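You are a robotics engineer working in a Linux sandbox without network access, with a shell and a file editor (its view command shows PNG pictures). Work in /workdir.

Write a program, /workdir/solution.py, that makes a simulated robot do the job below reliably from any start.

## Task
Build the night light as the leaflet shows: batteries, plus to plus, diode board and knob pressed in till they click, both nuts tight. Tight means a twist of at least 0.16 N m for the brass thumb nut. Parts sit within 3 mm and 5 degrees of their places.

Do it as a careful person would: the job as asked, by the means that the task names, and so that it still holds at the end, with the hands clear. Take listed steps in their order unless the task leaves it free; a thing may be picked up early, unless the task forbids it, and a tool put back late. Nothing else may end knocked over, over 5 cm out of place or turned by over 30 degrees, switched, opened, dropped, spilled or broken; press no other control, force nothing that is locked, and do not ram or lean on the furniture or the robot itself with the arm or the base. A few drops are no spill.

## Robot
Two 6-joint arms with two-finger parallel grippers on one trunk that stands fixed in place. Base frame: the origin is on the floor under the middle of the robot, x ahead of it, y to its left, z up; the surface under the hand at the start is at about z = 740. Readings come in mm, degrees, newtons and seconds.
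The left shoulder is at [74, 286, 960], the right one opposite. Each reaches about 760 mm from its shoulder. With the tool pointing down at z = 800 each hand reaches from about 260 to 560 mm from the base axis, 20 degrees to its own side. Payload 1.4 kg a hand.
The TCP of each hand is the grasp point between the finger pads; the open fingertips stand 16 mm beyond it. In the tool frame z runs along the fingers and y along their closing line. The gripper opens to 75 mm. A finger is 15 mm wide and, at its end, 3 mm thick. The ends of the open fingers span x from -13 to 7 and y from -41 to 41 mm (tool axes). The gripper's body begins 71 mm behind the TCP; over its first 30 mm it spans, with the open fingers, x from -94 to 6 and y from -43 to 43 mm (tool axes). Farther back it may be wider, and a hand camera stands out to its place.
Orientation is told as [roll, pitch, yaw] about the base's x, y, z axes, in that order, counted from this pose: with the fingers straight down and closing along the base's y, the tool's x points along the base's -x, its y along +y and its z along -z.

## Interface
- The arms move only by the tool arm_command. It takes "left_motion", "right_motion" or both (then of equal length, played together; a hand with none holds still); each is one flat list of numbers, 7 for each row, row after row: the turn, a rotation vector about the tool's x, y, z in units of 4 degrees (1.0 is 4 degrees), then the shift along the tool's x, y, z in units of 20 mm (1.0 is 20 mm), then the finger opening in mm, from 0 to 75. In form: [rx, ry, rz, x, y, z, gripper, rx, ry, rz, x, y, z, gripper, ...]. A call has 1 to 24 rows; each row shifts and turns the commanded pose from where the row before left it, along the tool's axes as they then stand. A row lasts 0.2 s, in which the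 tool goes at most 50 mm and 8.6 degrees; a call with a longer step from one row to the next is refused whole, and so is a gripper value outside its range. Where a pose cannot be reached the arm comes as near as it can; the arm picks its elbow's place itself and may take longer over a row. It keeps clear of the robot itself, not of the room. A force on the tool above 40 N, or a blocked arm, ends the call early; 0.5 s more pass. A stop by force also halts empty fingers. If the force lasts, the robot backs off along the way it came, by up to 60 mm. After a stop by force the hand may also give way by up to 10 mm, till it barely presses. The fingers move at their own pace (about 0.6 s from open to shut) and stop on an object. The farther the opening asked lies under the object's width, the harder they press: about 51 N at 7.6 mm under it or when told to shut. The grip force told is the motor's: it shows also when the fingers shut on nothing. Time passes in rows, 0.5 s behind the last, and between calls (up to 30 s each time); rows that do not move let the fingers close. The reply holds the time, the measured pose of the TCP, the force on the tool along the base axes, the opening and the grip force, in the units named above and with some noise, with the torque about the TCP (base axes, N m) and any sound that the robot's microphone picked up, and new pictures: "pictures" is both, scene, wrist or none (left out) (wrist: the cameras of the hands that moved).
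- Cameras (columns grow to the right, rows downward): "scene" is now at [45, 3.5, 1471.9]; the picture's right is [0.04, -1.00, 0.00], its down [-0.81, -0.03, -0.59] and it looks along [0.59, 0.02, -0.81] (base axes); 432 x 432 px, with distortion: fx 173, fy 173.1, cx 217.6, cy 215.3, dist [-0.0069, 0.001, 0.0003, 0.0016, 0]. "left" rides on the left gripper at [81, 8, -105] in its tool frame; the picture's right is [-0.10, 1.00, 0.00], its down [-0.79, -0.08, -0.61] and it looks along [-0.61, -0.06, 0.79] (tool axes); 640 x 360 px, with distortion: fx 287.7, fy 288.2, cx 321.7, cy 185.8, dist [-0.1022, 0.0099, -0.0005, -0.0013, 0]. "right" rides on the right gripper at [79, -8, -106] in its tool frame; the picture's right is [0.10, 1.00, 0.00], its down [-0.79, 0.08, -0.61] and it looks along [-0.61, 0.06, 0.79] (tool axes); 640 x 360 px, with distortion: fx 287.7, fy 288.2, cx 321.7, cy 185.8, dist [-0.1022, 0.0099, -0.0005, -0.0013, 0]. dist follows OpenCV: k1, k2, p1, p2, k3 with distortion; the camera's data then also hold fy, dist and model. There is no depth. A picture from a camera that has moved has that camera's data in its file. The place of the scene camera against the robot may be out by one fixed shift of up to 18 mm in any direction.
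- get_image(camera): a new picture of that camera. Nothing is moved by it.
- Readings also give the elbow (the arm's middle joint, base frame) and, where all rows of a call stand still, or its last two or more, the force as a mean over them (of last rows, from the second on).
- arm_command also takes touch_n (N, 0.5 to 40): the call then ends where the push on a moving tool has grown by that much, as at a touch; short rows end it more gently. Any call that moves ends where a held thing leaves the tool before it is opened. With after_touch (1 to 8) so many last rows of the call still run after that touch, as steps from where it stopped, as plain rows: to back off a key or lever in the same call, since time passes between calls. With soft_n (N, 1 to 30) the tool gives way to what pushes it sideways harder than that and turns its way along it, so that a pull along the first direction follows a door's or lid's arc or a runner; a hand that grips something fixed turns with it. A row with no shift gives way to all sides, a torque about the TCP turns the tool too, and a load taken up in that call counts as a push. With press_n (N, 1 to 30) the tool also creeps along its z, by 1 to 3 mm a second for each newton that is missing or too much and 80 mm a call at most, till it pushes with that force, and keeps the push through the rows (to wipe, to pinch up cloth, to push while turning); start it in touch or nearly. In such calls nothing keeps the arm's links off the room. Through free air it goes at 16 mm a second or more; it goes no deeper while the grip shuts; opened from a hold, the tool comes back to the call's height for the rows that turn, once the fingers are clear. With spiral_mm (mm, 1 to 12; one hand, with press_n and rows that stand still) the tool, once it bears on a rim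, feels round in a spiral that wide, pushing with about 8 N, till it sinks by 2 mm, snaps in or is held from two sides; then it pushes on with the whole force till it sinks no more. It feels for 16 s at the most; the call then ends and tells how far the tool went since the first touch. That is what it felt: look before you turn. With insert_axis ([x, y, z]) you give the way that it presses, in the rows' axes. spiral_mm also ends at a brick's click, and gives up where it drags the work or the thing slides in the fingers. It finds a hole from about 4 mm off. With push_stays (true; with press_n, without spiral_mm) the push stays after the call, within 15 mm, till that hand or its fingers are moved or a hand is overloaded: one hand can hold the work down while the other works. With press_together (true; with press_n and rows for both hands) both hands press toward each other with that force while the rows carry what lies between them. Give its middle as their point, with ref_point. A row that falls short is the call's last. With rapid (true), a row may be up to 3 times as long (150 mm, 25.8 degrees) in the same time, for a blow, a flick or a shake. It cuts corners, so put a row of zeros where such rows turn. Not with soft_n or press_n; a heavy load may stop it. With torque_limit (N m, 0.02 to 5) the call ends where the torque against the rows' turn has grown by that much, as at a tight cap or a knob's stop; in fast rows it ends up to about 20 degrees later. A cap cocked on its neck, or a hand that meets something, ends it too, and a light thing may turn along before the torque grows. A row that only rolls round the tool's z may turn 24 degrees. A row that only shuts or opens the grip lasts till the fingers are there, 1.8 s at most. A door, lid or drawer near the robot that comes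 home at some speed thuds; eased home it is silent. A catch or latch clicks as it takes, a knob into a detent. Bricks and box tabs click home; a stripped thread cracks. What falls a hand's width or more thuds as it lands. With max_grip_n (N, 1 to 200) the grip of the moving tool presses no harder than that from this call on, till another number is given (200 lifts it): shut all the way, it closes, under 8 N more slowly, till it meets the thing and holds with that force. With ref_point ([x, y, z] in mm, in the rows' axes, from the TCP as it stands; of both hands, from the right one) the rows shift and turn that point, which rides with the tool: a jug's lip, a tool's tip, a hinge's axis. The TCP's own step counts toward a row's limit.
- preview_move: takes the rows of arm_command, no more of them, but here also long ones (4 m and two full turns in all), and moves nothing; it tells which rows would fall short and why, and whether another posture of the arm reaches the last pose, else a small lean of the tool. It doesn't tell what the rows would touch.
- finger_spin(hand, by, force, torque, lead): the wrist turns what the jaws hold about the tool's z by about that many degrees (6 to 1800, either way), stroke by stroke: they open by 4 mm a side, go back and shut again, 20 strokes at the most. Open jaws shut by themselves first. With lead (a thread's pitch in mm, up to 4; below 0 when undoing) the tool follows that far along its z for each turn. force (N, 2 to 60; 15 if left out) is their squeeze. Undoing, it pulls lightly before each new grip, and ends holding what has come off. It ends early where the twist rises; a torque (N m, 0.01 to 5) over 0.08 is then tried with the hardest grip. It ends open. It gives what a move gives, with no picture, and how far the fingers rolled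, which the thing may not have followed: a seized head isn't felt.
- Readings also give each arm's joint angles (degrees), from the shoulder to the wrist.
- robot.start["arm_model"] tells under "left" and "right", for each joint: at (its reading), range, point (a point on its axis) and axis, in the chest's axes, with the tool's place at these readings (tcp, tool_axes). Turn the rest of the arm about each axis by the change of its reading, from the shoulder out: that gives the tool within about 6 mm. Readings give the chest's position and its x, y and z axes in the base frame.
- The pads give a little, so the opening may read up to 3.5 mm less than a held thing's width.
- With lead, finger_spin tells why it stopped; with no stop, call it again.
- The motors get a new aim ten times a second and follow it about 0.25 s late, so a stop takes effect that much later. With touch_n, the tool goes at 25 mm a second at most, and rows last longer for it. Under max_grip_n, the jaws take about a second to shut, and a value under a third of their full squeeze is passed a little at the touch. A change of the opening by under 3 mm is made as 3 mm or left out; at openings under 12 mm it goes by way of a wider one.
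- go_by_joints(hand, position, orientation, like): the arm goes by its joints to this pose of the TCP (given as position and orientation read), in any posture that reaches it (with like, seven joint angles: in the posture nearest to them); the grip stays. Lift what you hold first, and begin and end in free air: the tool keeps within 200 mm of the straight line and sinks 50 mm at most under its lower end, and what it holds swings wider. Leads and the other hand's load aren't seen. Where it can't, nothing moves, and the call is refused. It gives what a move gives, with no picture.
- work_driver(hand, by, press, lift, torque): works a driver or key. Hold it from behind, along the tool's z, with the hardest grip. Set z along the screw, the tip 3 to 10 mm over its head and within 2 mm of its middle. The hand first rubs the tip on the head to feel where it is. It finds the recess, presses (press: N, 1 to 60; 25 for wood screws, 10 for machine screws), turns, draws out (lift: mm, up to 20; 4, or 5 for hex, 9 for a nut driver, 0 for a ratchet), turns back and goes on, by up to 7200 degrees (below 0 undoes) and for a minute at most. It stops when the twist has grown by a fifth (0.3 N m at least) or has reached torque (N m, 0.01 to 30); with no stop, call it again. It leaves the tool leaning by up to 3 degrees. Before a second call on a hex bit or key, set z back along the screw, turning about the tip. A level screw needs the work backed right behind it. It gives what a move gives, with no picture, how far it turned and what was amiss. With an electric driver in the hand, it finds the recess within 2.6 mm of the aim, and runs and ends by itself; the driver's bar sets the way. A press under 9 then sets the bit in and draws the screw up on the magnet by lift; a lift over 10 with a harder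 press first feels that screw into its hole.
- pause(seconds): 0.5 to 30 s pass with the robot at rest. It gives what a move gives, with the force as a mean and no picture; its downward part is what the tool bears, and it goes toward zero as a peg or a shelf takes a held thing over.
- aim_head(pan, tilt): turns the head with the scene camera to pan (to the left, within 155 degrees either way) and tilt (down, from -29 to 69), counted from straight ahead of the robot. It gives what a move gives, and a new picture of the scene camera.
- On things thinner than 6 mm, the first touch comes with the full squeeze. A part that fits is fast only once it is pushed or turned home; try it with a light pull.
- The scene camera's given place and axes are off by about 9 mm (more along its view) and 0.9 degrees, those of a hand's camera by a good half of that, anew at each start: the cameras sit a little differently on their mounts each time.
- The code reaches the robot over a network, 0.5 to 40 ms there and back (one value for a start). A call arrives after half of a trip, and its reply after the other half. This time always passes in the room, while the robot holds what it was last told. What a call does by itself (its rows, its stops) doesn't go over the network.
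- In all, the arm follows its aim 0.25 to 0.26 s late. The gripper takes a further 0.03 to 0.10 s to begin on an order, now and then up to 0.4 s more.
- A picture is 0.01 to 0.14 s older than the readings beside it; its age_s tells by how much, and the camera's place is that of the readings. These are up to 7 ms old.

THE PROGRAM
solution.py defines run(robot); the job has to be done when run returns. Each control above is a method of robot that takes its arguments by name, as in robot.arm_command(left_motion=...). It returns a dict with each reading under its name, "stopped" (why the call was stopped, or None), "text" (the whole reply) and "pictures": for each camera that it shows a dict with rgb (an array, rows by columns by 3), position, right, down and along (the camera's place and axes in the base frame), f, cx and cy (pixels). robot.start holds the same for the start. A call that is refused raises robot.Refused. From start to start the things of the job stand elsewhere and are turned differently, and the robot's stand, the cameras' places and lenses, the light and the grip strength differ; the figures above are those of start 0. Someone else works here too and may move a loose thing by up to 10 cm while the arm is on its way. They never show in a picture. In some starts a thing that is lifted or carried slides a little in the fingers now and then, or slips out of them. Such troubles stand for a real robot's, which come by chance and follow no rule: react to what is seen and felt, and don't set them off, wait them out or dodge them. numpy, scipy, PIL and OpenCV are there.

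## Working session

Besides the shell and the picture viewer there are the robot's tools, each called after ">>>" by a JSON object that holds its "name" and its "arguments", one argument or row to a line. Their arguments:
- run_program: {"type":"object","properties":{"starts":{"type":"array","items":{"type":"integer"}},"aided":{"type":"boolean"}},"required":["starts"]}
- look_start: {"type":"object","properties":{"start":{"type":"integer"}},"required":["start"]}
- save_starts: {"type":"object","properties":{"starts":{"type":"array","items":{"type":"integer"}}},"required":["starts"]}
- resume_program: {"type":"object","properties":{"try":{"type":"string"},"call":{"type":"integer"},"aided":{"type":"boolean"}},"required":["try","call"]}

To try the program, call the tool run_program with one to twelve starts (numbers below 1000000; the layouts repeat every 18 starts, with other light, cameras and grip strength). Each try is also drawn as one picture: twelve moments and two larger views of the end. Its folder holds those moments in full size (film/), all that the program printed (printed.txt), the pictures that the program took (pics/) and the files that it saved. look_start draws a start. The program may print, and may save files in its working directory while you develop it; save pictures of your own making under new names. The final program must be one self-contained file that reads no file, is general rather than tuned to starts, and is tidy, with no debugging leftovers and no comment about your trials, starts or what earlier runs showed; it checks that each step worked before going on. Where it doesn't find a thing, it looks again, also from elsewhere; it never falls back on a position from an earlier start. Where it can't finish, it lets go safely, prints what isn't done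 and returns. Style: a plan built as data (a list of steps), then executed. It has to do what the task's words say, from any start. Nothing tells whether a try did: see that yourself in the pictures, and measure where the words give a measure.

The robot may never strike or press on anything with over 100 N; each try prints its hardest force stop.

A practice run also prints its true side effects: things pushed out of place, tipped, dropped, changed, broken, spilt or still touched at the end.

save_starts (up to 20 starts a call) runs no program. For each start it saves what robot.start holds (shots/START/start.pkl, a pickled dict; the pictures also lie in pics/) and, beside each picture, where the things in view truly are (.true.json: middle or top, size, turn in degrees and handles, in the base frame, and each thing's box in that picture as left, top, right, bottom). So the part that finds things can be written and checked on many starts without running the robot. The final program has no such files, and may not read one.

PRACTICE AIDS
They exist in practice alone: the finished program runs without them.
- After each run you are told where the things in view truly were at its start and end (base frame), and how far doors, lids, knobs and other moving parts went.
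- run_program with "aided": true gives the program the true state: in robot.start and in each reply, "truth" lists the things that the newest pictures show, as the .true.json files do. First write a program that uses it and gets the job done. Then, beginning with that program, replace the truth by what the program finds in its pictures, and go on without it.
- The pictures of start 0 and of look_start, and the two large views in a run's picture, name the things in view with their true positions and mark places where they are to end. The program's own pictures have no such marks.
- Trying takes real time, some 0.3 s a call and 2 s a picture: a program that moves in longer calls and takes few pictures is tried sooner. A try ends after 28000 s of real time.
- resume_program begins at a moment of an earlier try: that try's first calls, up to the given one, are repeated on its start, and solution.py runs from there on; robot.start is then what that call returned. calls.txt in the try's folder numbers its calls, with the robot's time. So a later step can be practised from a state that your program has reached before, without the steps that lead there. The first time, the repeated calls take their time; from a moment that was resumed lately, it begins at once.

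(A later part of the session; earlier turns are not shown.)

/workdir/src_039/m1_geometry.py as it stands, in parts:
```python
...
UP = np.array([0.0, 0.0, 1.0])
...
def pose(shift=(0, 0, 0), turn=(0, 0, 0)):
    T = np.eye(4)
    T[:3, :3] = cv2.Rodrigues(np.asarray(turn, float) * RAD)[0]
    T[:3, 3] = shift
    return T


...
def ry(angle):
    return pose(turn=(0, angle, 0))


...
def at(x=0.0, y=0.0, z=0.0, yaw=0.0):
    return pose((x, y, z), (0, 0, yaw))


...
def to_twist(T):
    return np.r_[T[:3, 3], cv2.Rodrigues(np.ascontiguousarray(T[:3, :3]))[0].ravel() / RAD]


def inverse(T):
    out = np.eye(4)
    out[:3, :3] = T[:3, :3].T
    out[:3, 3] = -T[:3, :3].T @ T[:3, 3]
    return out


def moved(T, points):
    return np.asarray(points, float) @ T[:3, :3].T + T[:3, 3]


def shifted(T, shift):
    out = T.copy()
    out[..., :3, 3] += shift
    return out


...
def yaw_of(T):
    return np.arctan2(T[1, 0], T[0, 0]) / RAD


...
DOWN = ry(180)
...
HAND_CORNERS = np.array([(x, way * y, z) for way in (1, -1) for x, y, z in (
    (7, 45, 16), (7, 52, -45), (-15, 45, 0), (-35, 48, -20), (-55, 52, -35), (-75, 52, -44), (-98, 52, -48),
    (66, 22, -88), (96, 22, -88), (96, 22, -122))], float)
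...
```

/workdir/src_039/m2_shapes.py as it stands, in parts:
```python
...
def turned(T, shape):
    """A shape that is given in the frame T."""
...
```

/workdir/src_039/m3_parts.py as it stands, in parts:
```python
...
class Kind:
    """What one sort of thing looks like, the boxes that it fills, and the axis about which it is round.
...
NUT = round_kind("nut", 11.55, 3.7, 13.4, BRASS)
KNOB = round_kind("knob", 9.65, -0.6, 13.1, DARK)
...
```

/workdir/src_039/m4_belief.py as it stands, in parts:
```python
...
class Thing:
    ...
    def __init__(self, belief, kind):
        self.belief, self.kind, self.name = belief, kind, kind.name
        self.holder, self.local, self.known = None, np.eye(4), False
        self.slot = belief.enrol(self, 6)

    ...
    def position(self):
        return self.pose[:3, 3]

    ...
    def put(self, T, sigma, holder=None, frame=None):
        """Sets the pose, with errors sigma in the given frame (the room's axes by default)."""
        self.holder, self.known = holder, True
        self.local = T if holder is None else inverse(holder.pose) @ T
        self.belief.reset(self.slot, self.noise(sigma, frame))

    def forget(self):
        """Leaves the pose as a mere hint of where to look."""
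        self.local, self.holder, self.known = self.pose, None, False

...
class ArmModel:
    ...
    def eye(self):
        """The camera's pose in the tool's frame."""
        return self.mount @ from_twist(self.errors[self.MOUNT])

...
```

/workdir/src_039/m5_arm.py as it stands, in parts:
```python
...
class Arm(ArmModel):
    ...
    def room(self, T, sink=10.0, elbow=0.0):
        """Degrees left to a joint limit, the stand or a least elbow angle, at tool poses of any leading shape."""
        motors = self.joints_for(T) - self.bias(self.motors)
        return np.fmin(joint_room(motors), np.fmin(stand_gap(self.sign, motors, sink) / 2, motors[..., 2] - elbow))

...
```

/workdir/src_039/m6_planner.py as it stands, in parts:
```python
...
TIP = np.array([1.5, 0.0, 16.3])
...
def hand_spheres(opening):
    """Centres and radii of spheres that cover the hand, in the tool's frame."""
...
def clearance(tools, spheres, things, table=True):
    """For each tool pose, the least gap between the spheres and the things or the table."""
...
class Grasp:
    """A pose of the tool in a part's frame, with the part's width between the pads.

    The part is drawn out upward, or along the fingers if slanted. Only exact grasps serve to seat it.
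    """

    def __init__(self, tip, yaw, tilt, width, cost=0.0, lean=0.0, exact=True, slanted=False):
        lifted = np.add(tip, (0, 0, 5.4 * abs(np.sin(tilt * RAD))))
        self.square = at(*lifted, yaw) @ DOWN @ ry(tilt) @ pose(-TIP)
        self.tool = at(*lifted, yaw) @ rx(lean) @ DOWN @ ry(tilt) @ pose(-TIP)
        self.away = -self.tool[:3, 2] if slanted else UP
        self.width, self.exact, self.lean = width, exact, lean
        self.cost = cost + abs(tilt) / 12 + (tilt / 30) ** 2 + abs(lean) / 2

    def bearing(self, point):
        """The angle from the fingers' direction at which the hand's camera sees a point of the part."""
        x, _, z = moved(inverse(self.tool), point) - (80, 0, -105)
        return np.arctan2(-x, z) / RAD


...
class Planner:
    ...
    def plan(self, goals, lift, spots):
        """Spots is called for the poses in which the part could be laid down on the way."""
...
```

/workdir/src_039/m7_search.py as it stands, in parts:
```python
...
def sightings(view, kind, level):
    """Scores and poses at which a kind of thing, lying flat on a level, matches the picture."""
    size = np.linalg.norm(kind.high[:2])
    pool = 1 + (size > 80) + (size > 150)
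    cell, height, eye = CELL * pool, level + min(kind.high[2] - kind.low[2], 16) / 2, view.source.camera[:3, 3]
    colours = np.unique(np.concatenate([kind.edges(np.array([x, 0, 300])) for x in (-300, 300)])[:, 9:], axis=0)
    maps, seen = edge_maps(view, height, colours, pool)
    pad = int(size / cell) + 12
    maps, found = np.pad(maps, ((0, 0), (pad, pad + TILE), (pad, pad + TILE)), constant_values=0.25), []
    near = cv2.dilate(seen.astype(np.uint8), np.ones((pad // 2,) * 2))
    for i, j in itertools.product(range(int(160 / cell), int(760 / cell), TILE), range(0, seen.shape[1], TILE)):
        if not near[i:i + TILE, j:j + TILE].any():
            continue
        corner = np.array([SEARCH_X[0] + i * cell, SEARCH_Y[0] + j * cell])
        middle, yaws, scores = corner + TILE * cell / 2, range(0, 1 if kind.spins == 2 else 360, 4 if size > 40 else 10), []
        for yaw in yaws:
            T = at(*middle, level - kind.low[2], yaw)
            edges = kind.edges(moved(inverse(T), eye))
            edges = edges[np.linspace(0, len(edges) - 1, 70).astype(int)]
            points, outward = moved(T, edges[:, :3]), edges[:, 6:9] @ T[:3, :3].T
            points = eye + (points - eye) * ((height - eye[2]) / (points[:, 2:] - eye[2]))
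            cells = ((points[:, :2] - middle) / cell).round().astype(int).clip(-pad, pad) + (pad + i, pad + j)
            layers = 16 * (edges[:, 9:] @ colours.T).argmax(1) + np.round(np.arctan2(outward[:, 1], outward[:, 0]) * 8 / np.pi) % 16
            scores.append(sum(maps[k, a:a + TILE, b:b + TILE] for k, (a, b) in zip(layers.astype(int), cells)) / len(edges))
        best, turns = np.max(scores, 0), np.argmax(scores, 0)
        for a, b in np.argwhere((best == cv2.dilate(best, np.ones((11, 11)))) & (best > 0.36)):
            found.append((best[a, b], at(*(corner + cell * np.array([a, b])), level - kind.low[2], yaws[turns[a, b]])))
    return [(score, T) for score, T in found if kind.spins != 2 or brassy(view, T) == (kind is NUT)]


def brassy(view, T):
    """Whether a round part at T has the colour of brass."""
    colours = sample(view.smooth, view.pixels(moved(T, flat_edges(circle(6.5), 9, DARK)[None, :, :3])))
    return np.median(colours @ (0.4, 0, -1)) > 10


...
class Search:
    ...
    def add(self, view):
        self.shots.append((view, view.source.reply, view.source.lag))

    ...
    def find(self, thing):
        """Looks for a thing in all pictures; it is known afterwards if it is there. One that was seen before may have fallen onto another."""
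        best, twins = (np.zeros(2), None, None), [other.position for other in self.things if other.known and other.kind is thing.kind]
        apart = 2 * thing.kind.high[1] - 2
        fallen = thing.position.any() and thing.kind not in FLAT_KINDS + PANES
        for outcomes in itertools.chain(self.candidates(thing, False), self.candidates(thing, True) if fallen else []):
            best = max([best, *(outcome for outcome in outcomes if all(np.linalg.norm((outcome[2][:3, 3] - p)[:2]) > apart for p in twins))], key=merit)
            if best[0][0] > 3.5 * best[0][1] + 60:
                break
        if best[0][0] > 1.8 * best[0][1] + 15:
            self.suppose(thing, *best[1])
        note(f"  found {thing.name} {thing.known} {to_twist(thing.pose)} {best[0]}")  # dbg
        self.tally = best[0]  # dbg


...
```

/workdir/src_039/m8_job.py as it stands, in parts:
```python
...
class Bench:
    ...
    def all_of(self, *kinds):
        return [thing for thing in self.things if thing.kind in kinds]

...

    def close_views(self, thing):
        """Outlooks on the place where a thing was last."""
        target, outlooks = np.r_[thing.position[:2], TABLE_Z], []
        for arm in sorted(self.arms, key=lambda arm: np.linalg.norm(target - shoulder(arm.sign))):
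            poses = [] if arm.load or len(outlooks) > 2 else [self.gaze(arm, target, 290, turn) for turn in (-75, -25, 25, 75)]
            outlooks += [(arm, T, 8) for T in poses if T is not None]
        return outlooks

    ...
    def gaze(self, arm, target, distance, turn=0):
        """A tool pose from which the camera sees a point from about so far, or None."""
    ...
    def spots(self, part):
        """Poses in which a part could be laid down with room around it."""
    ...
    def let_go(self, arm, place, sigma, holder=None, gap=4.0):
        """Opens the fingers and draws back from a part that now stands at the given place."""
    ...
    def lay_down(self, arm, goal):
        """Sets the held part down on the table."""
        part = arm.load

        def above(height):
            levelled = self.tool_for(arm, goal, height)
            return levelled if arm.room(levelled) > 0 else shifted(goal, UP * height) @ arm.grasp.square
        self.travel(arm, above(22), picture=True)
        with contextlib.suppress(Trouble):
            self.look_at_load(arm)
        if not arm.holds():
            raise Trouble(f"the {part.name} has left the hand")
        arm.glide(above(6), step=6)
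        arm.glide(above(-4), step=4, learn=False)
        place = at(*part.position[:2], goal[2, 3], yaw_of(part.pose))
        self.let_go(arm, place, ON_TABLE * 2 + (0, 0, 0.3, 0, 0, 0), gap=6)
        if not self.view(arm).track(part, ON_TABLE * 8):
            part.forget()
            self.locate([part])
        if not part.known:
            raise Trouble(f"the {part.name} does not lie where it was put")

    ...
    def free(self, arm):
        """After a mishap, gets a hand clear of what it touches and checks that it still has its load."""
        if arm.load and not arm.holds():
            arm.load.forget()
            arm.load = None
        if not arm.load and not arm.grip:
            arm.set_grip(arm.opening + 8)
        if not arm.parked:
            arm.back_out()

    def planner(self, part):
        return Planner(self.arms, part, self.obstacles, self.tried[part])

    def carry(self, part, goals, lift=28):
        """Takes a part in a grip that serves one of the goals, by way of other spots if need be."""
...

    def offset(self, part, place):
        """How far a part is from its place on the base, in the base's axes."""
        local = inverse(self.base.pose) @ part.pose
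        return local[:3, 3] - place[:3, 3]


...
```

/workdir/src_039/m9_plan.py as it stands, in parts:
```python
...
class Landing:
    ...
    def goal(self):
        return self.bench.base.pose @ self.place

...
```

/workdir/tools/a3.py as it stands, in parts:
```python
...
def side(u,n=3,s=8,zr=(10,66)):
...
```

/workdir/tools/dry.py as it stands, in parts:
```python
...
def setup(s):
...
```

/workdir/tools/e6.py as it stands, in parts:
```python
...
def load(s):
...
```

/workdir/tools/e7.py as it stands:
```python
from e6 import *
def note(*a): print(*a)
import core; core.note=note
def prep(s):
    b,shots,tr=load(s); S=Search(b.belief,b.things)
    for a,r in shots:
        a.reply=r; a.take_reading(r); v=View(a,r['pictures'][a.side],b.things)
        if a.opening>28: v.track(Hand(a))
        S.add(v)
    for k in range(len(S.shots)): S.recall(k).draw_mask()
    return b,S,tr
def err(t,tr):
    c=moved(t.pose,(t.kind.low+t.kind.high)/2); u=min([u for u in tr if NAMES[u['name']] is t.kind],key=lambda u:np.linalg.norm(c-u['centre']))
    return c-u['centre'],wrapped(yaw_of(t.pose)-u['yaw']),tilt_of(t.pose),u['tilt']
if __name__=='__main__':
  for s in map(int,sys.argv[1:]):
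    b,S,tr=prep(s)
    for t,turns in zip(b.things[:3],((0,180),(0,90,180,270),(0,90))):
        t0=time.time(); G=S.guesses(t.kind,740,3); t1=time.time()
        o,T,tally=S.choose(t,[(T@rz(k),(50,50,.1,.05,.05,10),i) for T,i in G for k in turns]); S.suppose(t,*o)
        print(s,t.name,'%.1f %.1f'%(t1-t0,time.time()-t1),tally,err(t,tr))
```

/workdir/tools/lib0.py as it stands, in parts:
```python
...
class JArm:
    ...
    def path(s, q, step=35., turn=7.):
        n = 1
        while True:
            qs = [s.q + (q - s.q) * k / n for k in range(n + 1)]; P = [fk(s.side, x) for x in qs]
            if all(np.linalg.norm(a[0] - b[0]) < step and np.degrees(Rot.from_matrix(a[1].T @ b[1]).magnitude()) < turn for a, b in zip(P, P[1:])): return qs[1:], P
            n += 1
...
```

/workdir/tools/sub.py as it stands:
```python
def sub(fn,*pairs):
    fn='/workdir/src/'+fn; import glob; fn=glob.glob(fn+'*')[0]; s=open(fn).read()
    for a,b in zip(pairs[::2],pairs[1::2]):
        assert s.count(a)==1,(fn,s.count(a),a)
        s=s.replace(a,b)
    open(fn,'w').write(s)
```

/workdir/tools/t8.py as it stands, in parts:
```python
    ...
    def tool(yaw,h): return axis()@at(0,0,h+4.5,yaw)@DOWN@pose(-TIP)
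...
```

```bash
cd /workdir && cat src/m2_shapes.py; sed -n 1,207p src/m1_geometry.py
```

```text
# ------------------------------------------------------------- edge models
# A shape gives the edges that show from an eye point, one row for each sample:
# position, tangent, outward direction, and the colour in which the inside is
# richer than the outside.

DARK, LIGHT, GREY = (-1, -1, -1), (1, 1, 1), (-1, -0.3, 0.3)
WHITE, WOOD, WALNUT = (0, 0.3, 1), (1, 1, 0.5), (1, 0.2, -0.6)
YELLOW, BRASS = (0.6, 0.5, -1), (0.25, 0.1, -1)
BLUE, GREEN, RUSSET = (-1, -0.4, 0.8), (-1, 0.5, -0.6), (0.8, -1, -0.3)
# The panes' colours are blind to the edges between pale wood and its dark slots.
AMBER, LEAF, AZURE = (1, -0.7, -0.55), (-0.78, 1, -0.2), (-0.65, 0, 1)


def rounded(half_x, half_y, radius=0.0, centre=(0, 0), step=3.0):
    """Points and outward normals along a rectangle with round corners."""
    points, normals = [], []
    for normal, reach, half in (((1, 0), half_x, half_y), ((0, 1), half_y, half_x),
                                ((-1, 0), half_x, half_y), ((0, -1), half_y, half_x)):
        normal, along = np.array(normal, float), np.array([-normal[1], normal[0]], float)
        count = int(round(2 * (half - radius) / step))
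        for s in (np.arange(count) + 0.5) / max(count, 1) * 2 - 1:
            points.append(normal * reach + along * s * (half - radius))
            normals.append(normal)
        count = max(3, int(round(radius * np.pi / 2 / step))) if radius else 0
        for angle in (np.arange(count) + 0.5) / max(count, 1) * np.pi / 2:
            out = normal * np.cos(angle) + along * np.sin(angle)
            points.append(normal * (reach - radius) + along * (half - radius) + out * radius)
            normals.append(out)
    return np.array(points) + centre, np.array(normals)


def circle(radius, centre=(0, 0), step=2.0):
    return rounded(radius, radius, radius, centre, step)


def polygon(corners, step=3.0):
    """Points and outward normals along an open, counter-clockwise chain of corners."""
    points, normals = [], []
    for a, b in zip(np.array(corners[:-1], float), np.array(corners[1:], float)):
        count = max(1, int(np.linalg.norm(b - a) / step))
        for s in (np.arange(count) + 1) / (count + 1):
            points.append(a + (b - a) * s)
            normals.append(unit([b[1] - a[1], a[0] - b[0]]))
    return np.array(points), np.array(normals)


def stroke(half_x, half_y, centre, count=3):
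    """Points and outward normals on the two sides of a stroke along y."""
    points = [(way * half_x, y) for way in (1, -1) for y in np.linspace(-half_y, half_y, count)]
    return np.array(points) + centre, np.sign(points) * (1, 0)


def inward(outline):
    return outline[0], -outline[1]


def flat_edges(outline, z, colour):
    points, normals = outline
    zero = np.zeros(len(points))
    return np.c_[points, zero + z, -normals[:, 1], normals[:, 0], zero, normals, zero,
                 np.tile(unit(colour), (len(points), 1))]


def mark(outline, z, colour):
    """An outline that shows whole on a top face."""
    edges = flat_edges(outline, z, colour)
    return lambda eye: edges


def prism(outline, bottom, top, colour, top_colour=None):
    """The silhouette of an upright wall."""
    low, high = flat_edges(outline, bottom, colour), flat_edges(outline, top, top_colour or colour)

    def seen(eye):
        facing = (unit(eye - high[:, :3]) * high[:, 6:9]).sum(1)
        return np.concatenate([edges[facing < 0] if beyond else edges[facing > 0.06]
                               for edges, beyond in ((low, eye[2] < bottom), (high, eye[2] > top))])
    return seen


def brink(outline, z, colour, least=0.1):
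    """The upper edge of a wall, where that wall shows."""
    edges = flat_edges(outline, z, colour)
    return lambda eye: edges[(unit(eye - edges[:, :3]) * edges[:, 6:9]).sum(1) > least]


def rod(start, end, radius, colour, step=2.0):
    """The two side lines of a cylinder."""
    start, end = np.array(start, float), np.array(end, float)
    axis, count = unit(end - start), max(2, int(np.linalg.norm(end - start) / step))
    spine = start + (end - start) * ((np.arange(count) + 0.5) / count)[:, None]

    def seen(eye):
        toward = eye - start - axis * ((eye - start) @ axis)
        sine = radius / max(np.linalg.norm(toward), radius * 1.01)
        sides = [unit(toward) * sine + np.cross(axis, unit(toward)) * way * np.sqrt(1 - sine ** 2)
                 for way in (1, -1)]
        return np.concatenate([np.c_[spine + out * radius, np.tile(np.r_[axis, out, unit(colour)], (count, 1))]
                               for out in sides])
    return seen


def turned(T, shape):
    """A shape that is given in the frame T."""
    back = inverse(T)

    def seen(eye):
        e = shape(moved(back, eye))
        return np.c_[moved(T, e[:, :3]), e[:, 3:6] @ T[:3, :3].T, e[:, 6:9] @ T[:3, :3].T, e[:, 9:]]
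    return seen


def box(x, y, z):
    return np.array([x, y, z], float).T


# The outer front edge and the inner back edge of a finger, from its tip on:
# tool x, distance from the pad's plane, tool z.
FINGER_FRONT = np.array([(6.7, 2.8, 15.8), (7.0, 7.4, -11.4), (8.6, 16.0, -36.5)])
FINGER_BACK = np.array([(-3.9, 0.2, 16.6), (-17.7, 0.2, 1.1), (-46.8, 2.0, -32.0)])


def finger_edges(opening):
    rows = []
    for way in (1, -1):
        def place(p):
            return np.array([p[0], way * (p[1] + opening / 2), p[2]])
        tip = [FINGER_FRONT[0] * (1, 0.35, 1), FINGER_FRONT[0] * (1, 0.65, 1)]
        lines = [(tip, (0, 0, 1), 3), (FINGER_FRONT[0:2], (0, way, 0), 12), (FINGER_FRONT[1:3], (0, way, 0), 16)]
        if opening > 28:
            lines += [(FINGER_BACK[0:2], (0, -way, 0), 12), (FINGER_BACK[1:3], (0, -way, 0), 12)]
        for (a, b), out, count in lines:
            a, b = place(a), place(b)
            rows += [np.r_[a + (b - a) * s, unit(b - a), out, unit(DARK)] for s in np.linspace(0.12, 0.88, count)]
    return np.array(rows)


def hand_solids(opening):
    """Boxes that cover a hand up to its wrist, in the tool's frame."""
    slabs = ((-12, 6, 8, 18), (-20, 8, 0, 8), (-30, 10, -12, 0), (-44, 15, -26, -12), (-70, 22, -42, -26), (-98, 28, -52, -42))
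    fingers = [box((back, 9), sorted((way * opening / 2, way * (opening / 2 + thick))), zs) for back, thick, *zs in slabs for way in (1, -1)]
    return fingers + [box((-100, 9), (-52, 52), (-86, -48)), box((-100, 12), (-55, 55), (-290, -86)), box((0, 108), (-28, 28), (-135, -79))]


def finger_corners(opening, way):
    """Corners of the two convex pieces of a finger."""
    inner = FINGER_FRONT * (1, 0, 1)
    root = [(7, 30, -52), (7, 0, -52), (-90, 0, -48), (-90, 25, -48)]
    pieces = (np.r_[FINGER_FRONT[:2], inner[:2], FINGER_BACK[:2]],
              np.r_[FINGER_FRONT[1:], inner[1:], FINGER_BACK[1:], root])
    return [(piece + (0, opening / 2, 0)) * (1, way, 1) for piece in pieces]
"""Builds the night light kit with two soft arms and their wrist cameras.

Lengths are in millimetres, angles in degrees, forces in newtons. Poses are 4x4
matrices, twists are [shift, turn]. One Kalman filter holds the errors of both
arms and cameras and the poses of all things; it is fed by fitting edge models
to the pictures. The job itself is the list PLAN at the end of the file.
"""
import contextlib
import functools
import itertools
from typing import Callable, NamedTuple

import cv2
import numpy as np
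from scipy.optimize import linprog

RAD = np.pi / 180
TABLE_Z = 740.0
UP = np.array([0.0, 0.0, 1.0])


class Trouble(Exception):
    """A step did not work out; lost is a thing that has to be looked for anew."""

    def __init__(self, message, lost=None):
        super().__init__(message)
        self.lost = lost


# ---------------------------------------------------------------- geometry

def pose(shift=(0, 0, 0), turn=(0, 0, 0)):
    T = np.eye(4)
    T[:3, :3] = cv2.Rodrigues(np.asarray(turn, float) * RAD)[0]
    T[:3, 3] = shift
    return T


def rx(angle):
    return pose(turn=(angle, 0, 0))


def ry(angle):
    return pose(turn=(0, angle, 0))


def rz(angle):
    return pose(turn=(0, 0, angle))


def at(x=0.0, y=0.0, z=0.0, yaw=0.0):
    return pose((x, y, z), (0, 0, yaw))


def from_twist(twist):
    return pose(twist[:3], twist[3:6])


def to_twist(T):
    return np.r_[T[:3, 3], cv2.Rodrigues(np.ascontiguousarray(T[:3, :3]))[0].ravel() / RAD]


def inverse(T):
    out = np.eye(4)
    out[:3, :3] = T[:3, :3].T
    out[:3, 3] = -T[:3, :3].T @ T[:3, 3]
    return out


def moved(T, points):
    return np.asarray(points, float) @ T[:3, :3].T + T[:3, 3]


def shifted(T, shift):
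    out = T.copy()
    out[..., :3, 3] += shift
    return out


def adjoint(T):
    """Carries a twist from the frame T into the frame that T is given in."""
    out = np.zeros((6, 6))
    out[:3, :3] = out[3:, 3:] = T[:3, :3]
    out[:3, 3:] = RAD * np.cross(T[:3, 3], T[:3, :3].T).T
    return out


def yaw_of(T):
    return np.arctan2(T[1, 0], T[0, 0]) / RAD


def tilt_of(T):
    return np.arccos(np.clip(T[2, 2], -1, 1)) / RAD


def wrapped(angle):
    return (angle + 180) % 360 - 180


def unit(v):
    v = np.asarray(v, float)
    return v / (np.linalg.norm(v, axis=-1, keepdims=True) + 1e-12)


# -------------------------------------------------------------- kinematics

DOWN = ry(180)
WRIST_TO_TCP = np.array([44.0, 0.0, 166.3])
FLANGE_TO_TOOL = DOWN @ pose(WRIST_TO_TCP)
UPPER_ARM, FOREARM, FOREARM_BEND, WRIST_LINK = 264.0, np.hypot(245, 60), np.arctan2(60, 245), 74.0
JOINT_LOW = np.array([-140.0, -22, 20, -86, 10, -116])
JOINT_HIGH = np.array([160.0, 112, 168, 86, 170, 116])
STAND_FRONT, STAND_TOP = 167.0, 866.0
HAND_CORNERS = np.array([(x, way * y, z) for way in (1, -1) for x, y, z in (
    (7, 45, 16), (7, 52, -45), (-15, 45, 0), (-35, 48, -20), (-55, 52, -35), (-75, 52, -44), (-98, 52, -48),
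    (66, 22, -88), (96, 22, -88), (96, 22, -122))], float)
STIFFNESS = np.array([80.0, 80, 80, 10, 10, 10]) * RAD
SHOULDER = np.eye(6)[1]


def shoulder(sign):
    return np.array([60.0, 300.0 * sign, 960.0])


def read_pose(reply, side):
    roll, pitch, yaw = reply[side + "_orientation"]
    return pose(reply[side + "_position"]) @ rz(yaw) @ ry(pitch) @ rx(roll) @ DOWN


def pose_reading(T):
    """The position and the orientation that a tool pose reads as."""
    R = T @ DOWN
    angles = np.array([np.arctan2(R[2, 1], R[2, 2]), -np.arcsin(R[2, 0]), np.arctan2(R[1, 0], R[0, 0])]) / RAD
    return {"position": T[:3, 3].tolist(), "orientation": angles.tolist()}


def hinge(shift, axis, angle):
    """Poses that shift and then turn about a coordinate axis, for angles of any shape."""
    T = np.zeros(np.shape(angle) + (4, 4)) + np.eye(4)
    i, j = (axis + 1) % 3, (axis + 2) % 3
    T[..., i, i] = T[..., j, j] = np.cos(angle * RAD)
    T[..., j, i], T[..., i, j], T[..., :3, 3] = np.sin(angle * RAD), -np.sin(angle * RAD), shift
    return T


def chain(sign, q):
    """The tool's pose, and a point and the axis of each joint, for joint angles of any leading shape."""
    links = ((shoulder(sign), 2, -sign, 0), ((20, 0, 0), 1, 1, 0), ((0, 0, UPPER_ARM), 1, 1, 90),
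             ((245, 0, 60), 1, 1, 90), ((0, 0, -WRIST_LINK), 0, sign, 90), ((0, 0, 0), 2, sign, 0))
    T, points, axes = np.eye(4), [], []
    for angle, (shift, axis, way, zero) in zip(np.moveaxis(q, -1, 0), links):
        T = T @ hinge(shift, axis, way * (angle - zero))
        points.append(T[..., :3, 3])
        axes.append(way * T[..., :3, axis])
    return T @ FLANGE_TO_TOOL, np.stack(points, -2), np.stack(axes, -2)


def joints_for(sign, T):
    """Joint angles for tool poses of any leading shape; NaN where out of reach."""
    R = T[..., :3, :3]
    w = T[..., :3, 3] - R @ WRIST_TO_TCP - shoulder(sign)
    swing = np.arctan2(w[..., 1], w[..., 0])
    c, s = np.cos(swing)[..., None], np.sin(swing)[..., None]
    M = R @ DOWN[:3, :3]
    ahead, across = c * M[..., 0, :] + s * M[..., 1, :], c * M[..., 1, :] - s * M[..., 0, :]
    pitch = np.arctan2(ahead[..., 2], M[..., 2, 2])
    lean = np.arcsin(np.clip(-across[..., 2], -1, 1))
    roll = np.arctan2(across[..., 0], across[..., 1])
    out = np.hypot(w[..., 0], w[..., 1]) + WRIST_LINK * np.sin(pitch) - 20
    up = w[..., 2] + WRIST_LINK * np.cos(pitch)
    cosine = (out ** 2 + up ** 2 - UPPER_ARM ** 2 - FOREARM ** 2) / (2 * UPPER_ARM * FOREARM)
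    bend = np.where(abs(cosine) < 1, np.arccos(np.clip(cosine, -1, 1)), np.nan)
    q2 = np.arctan2(out, up) - np.arctan2(FOREARM * np.sin(bend), UPPER_ARM + FOREARM * np.cos(bend))
    q3 = bend + FOREARM_BEND
    return np.stack([-sign * swing, q2, q3, pitch + np.pi - q2 - q3,
                     np.pi / 2 + sign * lean, sign * roll], -1) / RAD


def read_motors(reply, side, sign):
    """The joint angles that agree best with both the rounded angles and the rounded pose of a reply."""
    q = np.delete(reply[side + "_joint angles"], 2)
    (tool, points, axes), T = chain(sign, q), read_pose(reply, side)
    J = np.c_[RAD * np.cross(axes, tool[:3, 3] - points), axes]
    miss = np.r_[(T - tool)[:3, 3], to_twist(T @ inverse(tool))[3:]]
    return q + np.linalg.solve(J @ J.T + np.eye(6), J @ miss)


def joint_room(q):
    """Degrees left to the nearest joint limit."""
    return np.nan_to_num(np.minimum(q - JOINT_LOW, JOINT_HIGH - q), nan=-99).min(-1)


def stand_gap(sign, q, sink=0.0):
    """How far the hand stays from the robot's own stand, even if it is sent lower by sink."""
    tool = chain(sign, q)[0]
    corners = HAND_CORNERS @ np.swapaxes(tool[..., :3, :3], -1, -2) + tool[..., None, :3, 3]
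    return np.maximum(corners[..., 0] - STAND_FRONT, corners[..., 2] - sink - STAND_TOP).min(-1)


def weight_torques(sign, q):
    """Roughly the torques (N m) that the arm's own weight puts on joints 2 to 5."""
    tool, points, axes = chain(sign, q)
    masses = ((1.0, moved(tool, (-44, 0, -110)), 5), (0.8, points[3], 3), (1.2, points[2], 2))
    out = np.zeros(6)
    for mass, centre, last in masses:
        out[:last] += (axes * np.cross(centre - points, (0, 0, -9.8e-3 * mass))).sum(1)[:last]
    return out[1:5]
```

```bash
cd /workdir
python3 - <<'E'
import sys; sys.path.insert(0,'tools')
from sub import sub
sub('m3', '''        self.boxy = boxy and spins is None
''','''        self.boxy, self.upright = boxy and spins is None, self
''', '''def pane_kind(name''', '''def fallen_kind(kind, angle):
    """A round kind of part on its side, with x toward its top, or upside down."""
    T = at(z=7 if angle == 180 else kind.high[0]) @ ry(angle) @ at(z=-7)
    fallen = Kind(kind.name, [turned(T, kind.edges)], [np.sort(moved(T, kind.solids[0]), 0).round(2)], 2 if angle == 180 else None, False)
    fallen.upright = kind
    return fallen


def pane_kind(name''', '''SUN = [''', '''ON_SIDE, UPSIDE_DOWN = ({kind: fallen_kind(kind, angle) for kind in (NUT, KNOB)} for angle in (90, 180))
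SUN = [''')
sub('m6', '''        self.away = -self.tool[:3, 2] if slanted else UP
''','''        self.away, self.laid = -self.tool[:3, 2] if slanted else UP, self.square
''', '''@functools.cache
def grasps_for''', '''def tipping_grasp(kind, yaw, way):
    """Takes a fallen round part with the hand tilted as far as the table allows, to lay it down tilted the other way."""
    lying = kind.spins is None
    first, second = (TIPPING_TILTS[::way])
    middles = (kind.upright.high[0], 7)[::1 if lying else -1]
    grasp = Grasp((0, 0, 0), yaw, 0, 2 * kind.upright.high[0] + 0.5)
    grasp.tool, grasp.laid = (at(z=z, yaw=turn + 90 * (1 - way)) @ DOWN @ ry(tilt) @ pose(2.5 * UP - TIP)
                              for z, turn, tilt in zip(np.add(middles, (0, 1)), (yaw, 0), (first, second)))
    grasp.square = grasp.tool
    return grasp


@functools.cache
def grasps_for''', '''    if kind in (NUT, KNOB):
''', '''    if kind.upright is not kind:
        yaws = (0,) if kind.spins is None else range(0, 360, 15)
        return [tipping_grasp(kind, yaw, way) for yaw in yaws for way in (1, -1)] + [
            Grasp((0, 0, kind.high[2] / 2 - 5), yaw + side, tilt, 2 * kind.high[1] + 0.5, exact=False)
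            for yaw in yaws[:12] for side in sides for tilt in tilts]
    if kind in (NUT, KNOB):
''', 'grasp.square if placing else', 'grasp.laid if placing else', '''# Elbow angles under''', '''# The tilts of the hand at which its camera and its body come near the table.
TIPPING_TILTS = (45, -31)
# Elbow angles under''')
E
cat > /tmp/t.py <<'E'
import sys; sys.path.insert(0,'/workdir/tools')
from core import *
import core
for t in (45,-45,31,-31,35,-35,48,-48):
    T=at(400,0,747)@DOWN@ry(t)@pose(2.5*UP-TIP)
    print(t, clearance(T,hand_spheres(40)[-30:],[])[0], clearance(T,hand_spheres(40),[])[0], (moved(T,HAND_CORNERS)[:,2]-740).round(0)[:10])
for kind in (ON_SIDE[NUT],UPSIDE_DOWN[NUT]):
    print(kind.solids)
    for g in core.grasps_for(kind)[:2]:
        print(to_twist(g.laid@inverse(g.tool)), moved(g.tool,TIP), moved(g.laid,TIP))
E
python3 /tmp/t.py; cat tools/core.py | head -30; cat tools/dry.py
```

```text
45 -14.930003589374905 -14.930003589374905 [  9.  52.   5.   5.   2.  -6. -20. 125. 146. 170.]
-45 8.910616844191054 1.9644660940673475 [  2.  45.  28.  57.  81. 102. 121.  33.  12.  36.]
31 13.41862833614175 2.634184207148678 [  8.  60.  10.  17.  20.  17.   9. 127. 143. 172.]
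-31 30.0 2.582680399657761 [  2.  55.  27.  55.  78.  96. 111.  61.  46.  75.]
35 5.332872853828917 2.4438998539418435 [  8.  58.   9.  14.  15.  10.   1. 127. 145. 172.]
-35 30.0 2.386542210306743 [  2.  52.  28.  56.  79.  98. 115.  53.  36.  64.]
48 -20.95417399461553 -20.95417399461553 [ 10.  50.   4.   2.  -2. -11. -26. 123. 145. 168.]
-48 1.4941084481745293 1.4941084481745293 [  1.  42.  28.  57.  82. 103. 122.  27.   5.  28.]
[[[ -7.   -11.55   0.  ]
  [  7.    11.55  23.1 ]]]
[ 11.21   0.     5.21   0.   -76.     0.  ] [-1.77  0.    9.78] [1.29 0.   5.86]
[ 11.21  -0.     5.21  -0.   -76.     0.  ] [-1.29  0.    9.41] [ 1.77 -0.    6.23]
[[[-11.55 -11.55  -0.  ]
  [ 11.55  11.55  14.  ]]]
[  6.79   0.    10.86   0.   -76.     0.  ] [-1.77  0.    5.23] [ 1.29  0.   10.41]
[  6.79  -0.    10.86  -0.   -76.     0.  ] [-1.29  0.    4.86] [ 1.77 -0.   10.78]
import glob,pickle,sys,time,json
sys.path.insert(0,'/workdir/tools')
for _f in sorted(glob.glob('/workdir/src/m[0-9]*.py')): exec(compile(open(_f).read(),_f,'exec'))
CALLS=[0]
def note(*a): pass
np.set_printoptions(precision=2,suppress=True,linewidth=200)
def save(fn,rgb): cv2.imwrite(fn,np.ascontiguousarray(rgb[...,::-1]))
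def grid(ims,cols):
    h=max(i.shape[0] for i in ims); w=max(i.shape[1] for i in ims); M=np.zeros(((len(ims)+cols-1)//cols*h,cols*w,3),np.uint8)
    for k,i in enumerate(ims): M[(k//cols)*h:(k//cols)*h+i.shape[0],(k%cols)*w:(k%cols)*w+i.shape[1]]=i
    return M
def overlay(v,things,s=2,crop=None,size=None):
    o=cv2.resize(v.rgb,None,fx=s,fy=s,interpolation=cv2.INTER_CUBIC); U=[]
    for t in things:
        rel=inverse(v.source.camera)@t.pose; e=v.visible_edges(t,rel)
        if len(e)==0: continue
        px,n=v.outline(e,rel,0); tg,st=v.snap(px,n,e[:,9:],2); ok=(st>1.5)&(abs(((tg-px)*n).sum(1))<.8); U.append(px)
        for u,k in zip(px,ok): cv2.circle(o,(int((u[0]+.5)*s),int((u[1]+.5)*s)),1 if s>1.6 else 0,(0,255,0) if k else (255,0,0),-1)
    if size and U:
        c=(np.concatenate(U).min(0)+np.concatenate(U).max(0))/2*s; x0=int(np.clip(c[0]-size[0]/2,0,o.shape[1]-size[0])); y0=int(np.clip(c[1]-size[1]/2,0,o.shape[0]-size[1])); o=o[y0:y0+size[1],x0:x0+size[0]]
    if crop: o=o[int(crop[1]*s):int(crop[3]*s),int(crop[0]*s):int(crop[2]*s)]
    return np.ascontiguousarray(o)
KINDS={'night light base':BASE,'walnut frame':WALNUT_FRAME,'white acrylic frame':WHITE_FRAME,'slotted top plate':TOP,'diode board':DIODE,'dimmer knob':KNOB,'blue battery':BATTERY,'brass thumb nut':NUT,'orange acrylic pane':ORANGE_PANE,'green acrylic pane':GREEN_PANE,'blue acrylic pane':BLUE_PANE}
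def truth_pose(t):
    c=t['centre']; n=t['name']
    if n=='night light base': return at(c[0],c[1],743,t['yaw'])
    return at(c[0],c[1],c[2]-(0 if n=='blue battery' else t['size'][2]/2),t['yaw'])
class EndOfLog(BaseException): pass
class Replay:
    class Refused(Exception): pass
# planner-only dry run: parts are teleported
from e7 import *
import core,os
def setup(s):
    b,shots,tr=load(s); last={}
    for t in tr:
        x=[x for x in b.all_of(NAMES[t['name']]) if not x.known]
        if not x: continue
        x=x[0]; T=truth_pose(t); tl=t.get('tilt',0) if x.kind is not BATTERY else 0
        x.put(T,np.ones(6)); last[x]=tl
    boards=b.all_of(*BOARDS)
    for x,tl in last.items():
        if tl>3:
            T=min(rests(x.kind,x.pose,boards),key=lambda r:abs(tilt_of(r[0])-tl))[0]; x.put(T,np.ones(6))
    for x in b.all_of(*PANES): x.put(x.pose,np.ones(6),b.board)
    b.measure_table(); return b
def teleport(b,part,goals,lift):
    out=''
    for _ in range(3):
        m=b.planner(part).plan(goals(),lift,lambda:b.spots(part)); a=m.arm; g=m.grasp
        out+=f' {a.side[0]}{m.cost:.0f}'+('' if m.final else '>')
        if part.kind in PANES: out+=f'(t{tilt_of(g.square@DOWN):.0f} l{g.lean:.0f})'
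        if part.kind in PANES and not m.final:
            b.board.put(shifted(b.board.pose,DRAW),np.ones(6)); continue
        T=part.pose@approach([g],45)[0]; T=T if a.room(T)>3 else part.pose@approach([g],28)[0]
        try:
            a.motors=a.joints_for(at(270,a.sign*420,950,a.sign*30)@DOWN); a.opening=a.grip=max(45,g.width+2*m.gap); out+="."; route(a,a.joints_for(T),b.obstacles); out=out[:-1]; T=part.pose@approach([g],26)[0]
            a.motors=a.motors_for(a.joints_for(T)); a.opening=a.grip=g.width; part.put(a.pose@inverse(g.square),np.ones(6),a); a.load=part
            route(a,a.joints_for(shifted(m.goal,UP*lift)@g.square),b.obstacles)
            if m.final and part is not b.base and os.environ.get('W'):
                a.motors=a.motors_for(a.joints_for(shifted(m.goal,UP*lift)@g.square)); o=b.partner(a); o.motors=o.joints_for(at(270,o.sign*420,950,o.sign*30)@DOWN); o.opening=o.grip=30
                t0=time.time(); P=[p for p in [b.side_post(a)] if p is not None]
                if P:
                    out+=f'/{abs(unit(part.position-(P[0]@o.eye)[:3,3])@a.pose[:3,1]):.1f}'; out+='!'; route(o,o.joints_for(P[0]),[*b.obstacles,Hand(a)]); out=out[:-1]
                core.note('    posts time',time.time()-t0)
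        except Trouble as e: out+='[ROUTE]'
        a.load=None; part.put(m.goal,np.ones(6))
        if m.final: return out,m
    raise Trouble('too many '+out)
def dry(b):
    line=''; steps=list(PLAN)
    while steps:
        st=steps[0]; part=st.part(b)
        try:
            if st.kind not in PANES[1:]:
                S=choose_station(b,steps)
                if S is not None: S=S.goal; line+=f' | BASE({S[0,3]:.0f},{S[1,3]:.0f},{yaw_of(S):.0f})'+teleport(b,b.base,lambda:S[None],28)[0]
            o,m=teleport(b,part,lambda:b.base.pose@st.seat.places,st.seat.drop+18); line+=' | '+part.name[:3]+o
            if part.kind is NUT: line+=f'/{Spindle(b,m.arm,part,st.seat).span:.0f}'
        except Trouble as e: line+=f' | {part.name} FAIL {e}'; part.put(b.base.pose@st.seat.places[0],np.ones(6))
        part.put(part.pose,np.ones(6),b.base)
        if part.kind in LAYERS: b.base.kind=STAGES[LAYERS.index(part.kind)+1]; part.known=False
        steps.pop(0)
    return line
if __name__=='__main__':
  for s in map(int,sys.argv[1:]):
    f=open(f'/workdir/fits/dry{s}.txt','w'); core.note=lambda *a:print(*a,file=f,flush=True)
    t0=time.time(); b=setup(s); print(s,dry(b),'%.0fs'%(time.time()-t0),flush=True)
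```

```bash
cd /workdir && python3 - <<'E'
import sys,re; sys.path.insert(0,'tools')
from sub import sub
s=open('src/m6_planner.py').read()
a=s.index('def tipping_grasp'); b=s.index('@functools.cache\ndef grasps_for')
s=s[:a]+'''class TippingGrasp(Grasp):
    """Takes a fallen round part with the hand tilted as far as the table allows, to lay it down tilted the other way."""

    tips = True

    def __init__(self, kind, yaw, way):
        radius = kind.upright.high[0]
        super().__init__((0, 0, 0), yaw, 0, 2 * radius + 0.5)
        levels = (radius, 8) if kind.spins is None else (7, radius + 1)
        self.tool, self.laid = (at(z=z, yaw=turn + 90 * (1 - way)) @ DOWN @ ry(tilt) @ pose(2.5 * UP - TIP)
                                for z, turn, tilt in zip(levels, (yaw, 0), (32, -45)[::way]))
        self.square = self.tool


'''+s[b:]
s=s.replace('''# The tilts of the hand at which its camera and its body come near the table.
TIPPING_TILTS = (45, -31)
''','').replace('tipping_grasp(kind','TippingGrasp(kind').replace('''Only exact grasps serve to seat it.
    """

''','''Only exact grasps serve to seat it.
    """

    tips = False

''')
open('src/m6_planner.py','w').write(s)
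sub('m4','''        self.holder, self.local, self.known = None, np.eye(4), False
''','''        self.holder, self.local, self.known, self.dropped = None, np.eye(4), False, False
''')
sub('m8','if thing.kind in kinds]','if thing.kind.upright in kinds]',
'''        """Sets the held part down on the table."""
        part = arm.load
''','''        """Sets the held part down on the table."""
        part, grasp = arm.load, arm.grasp
''','''levelled if arm.room(levelled) > 0 else shifted(goal, UP * height) @ arm.grasp.square''','''levelled if arm.room(levelled) > 0 and not grasp.tips else shifted(goal, UP * height) @ grasp.laid''',
'''        place = at(*part.position[:2], goal[2, 3], yaw_of(part.pose))
        self.let_go(arm, place, ''','''        rest = part.pose
        if grasp.tips:
            rest, part.kind = arm.pose @ inverse(grasp.laid), ON_SIDE[part.kind.upright] if part.kind.spins == 2 else part.kind.upright
        self.let_go(arm, at(*rest[:2, 3], goal[2, 3], yaw_of(rest)), ''',
'''            arm.load.forget()
            arm.load = None
''','''            arm.load.forget()
            arm.load.dropped, arm.load = True, None
''','''    def close_views(self, thing):''','''    def close_views(self, thing, distance=290):''','self.gaze(arm, target, 290, turn)','self.gaze(arm, target, distance, turn)',
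'''    def offset(self, part, place):''','''    def tip_over(self, part):
        """Turns a fallen round part by a quarter toward upright."""
        move = self.carry(part, lambda: self.spots(part)[::7])
        self.lay_down(move.arm, move.goal)
        self.tried[part].clear()

    def offset(self, part, place):''')
sub('m7','brassy(view, T) == (kind is NUT)]','brassy(view, T) == (kind.upright is NUT)]','if kind.spins != 2 or brassy','if kind.upright.spins != 2 or brassy','other.known and other.kind is thing.kind]','other.known and other.name == thing.name]')
E
cat > /tmp/t.py <<'E'
import sys; sys.path.insert(0,'/workdir/tools')
from dry import *
for s in map(int,sys.argv[1:]):
    b=setup(s)
    for part in (b.all_of(KNOB)[0], b.all_of(NUT)[0]):
        up=part.kind; part.kind=UPSIDE_DOWN[up]; line=f'{s} {part.name}'; t0=time.time()
        for k in range(6):
            if part.kind is up: break
            try:
                sp=b.spots(part); m=b.planner(part).plan(sp[::7],28,lambda:sp)
            except Trouble as e: line+=' FAIL'; break
            line+=f' | {len(sp)} {m.arm.side[0]}{m.cost:.0f}{"" if m.final else ">"}{"T" if m.grasp.tips else ""} {to_twist(m.goal)[[0,1,5]].round()}'
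            if m.grasp.tips: part.kind=ON_SIDE[up] if part.kind.spins==2 else up
            part.put(m.goal,np.ones(6))
        part.kind=up
        print(line,'%.0fs'%(time.time()-t0),flush=True)
E
cd tools && (python3 /tmp/t.py 0 1 2 3 4 & python3 /tmp/t.py 5 6 7 8 17; wait) 2>&1 | tail -30
```

```text
0 knob | 280 l0T [349.  75.  60.] | 580 l7> [ 349. -100.   30.] | 580 r7> [ 324. -200.  -90.] | 580 r0T [ 324. -250.  -90.] 1s
5 knob | 414 l0T [243. 125. 180.] | 854 l10> [268.  50.  90.] | 854 l0T [268.  50. 180.] 2s
5 nut | 358 r0T [270. 250. 120.] | 828 l7> [320.  25.  60.] | 828 l0T [270. 125. -90.] 1s
0 nut | 260 r13> [ 500. -125.   60.] | 260 l0T [350.  50.  60.] | 630 l0T [ 325. -175.  -90.] 2s
1 knob | 372 l1T [301. -25. -60.] | 774 r0T [301.  25. 150.] 1s
6 knob | 244 r10> [ 440. -125.  -60.] | 244 r0T [ 365. -100.    0.] | 520 r7> [ 340. -200.   90.] | 520 l0T [ 365. -125. -120.] 2s
1 nut | 308 r1T [353.   0. -60.] | 746 r0T [353. -25. -30.] 1s
6 nut | 168 r1T [367. -25. 120.] | 396 l0T [342. -25.  30.] 1s
7 knob | 270 l0T [365. 275.  60.] | 558 l7> [365.  25.   0.] | 558 r7> [ 340. -100.   90.] | 558 l0T [340. 275.  90.] 1s
7 nut | 206 r0T [367.  25.  60.] | 574 l0T [342. 100. -90.] 1s
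2 knob FAIL 3s
8 knob | 634 r0T [375. -50.   0.] | 1294 l8> [250. -75. -90.] | 1294 r0T [225.  25. 180.] 2s
2 nut | 488 r8> [ 352.  -75. -120.] | 488 l0T [227. 175. 180.] | 1078 l11> [227. -25. 180.] | 1078 l11> [227. -25. 180.] | 1078 l11> [227. -25. 180.] | 1078 l11> [227. -25. 180.] 5s
8 nut FAIL 3s
3 knob | 288 r0T [374.  50.   0.] | 604 r7> [ 349. -100.   90.] | 604 l0T [349. 450. -90.] 1s
17 knob | 532 r0T [ 242. -125.  180.] | 1108 r11> [ 342. -150. -120.] | 1108 r0T [ 292. -100.  150.] 2s
3 nut | 270 r0T [376.  75.   0.] | 610 l7> [376.  50. -90.] | 610 r0T [ 351. -125.  -30.] 1s
4 knob | 432 l0T [327.  25.  60.] | 896 l8> [327. -50. 120.] | 896 l0T [327.   0.  30.] 2s
17 nut | 488 r0T [ 344. -150.   60.] | 1122 r8> [ 344. -150.   60.] | 1122 r8> [ 344. -150.   60.] | 1122 r8> [ 344. -150.   60.] | 1122 r8> [ 344. -150.   60.] | 1122 r8> [ 344. -150.   60.] 3s
4 nut | 360 l0T [404. 300. 120.] | 814 l7> [329. 100.  90.] | 814 l0T [379.  75.  30.] 1s
```

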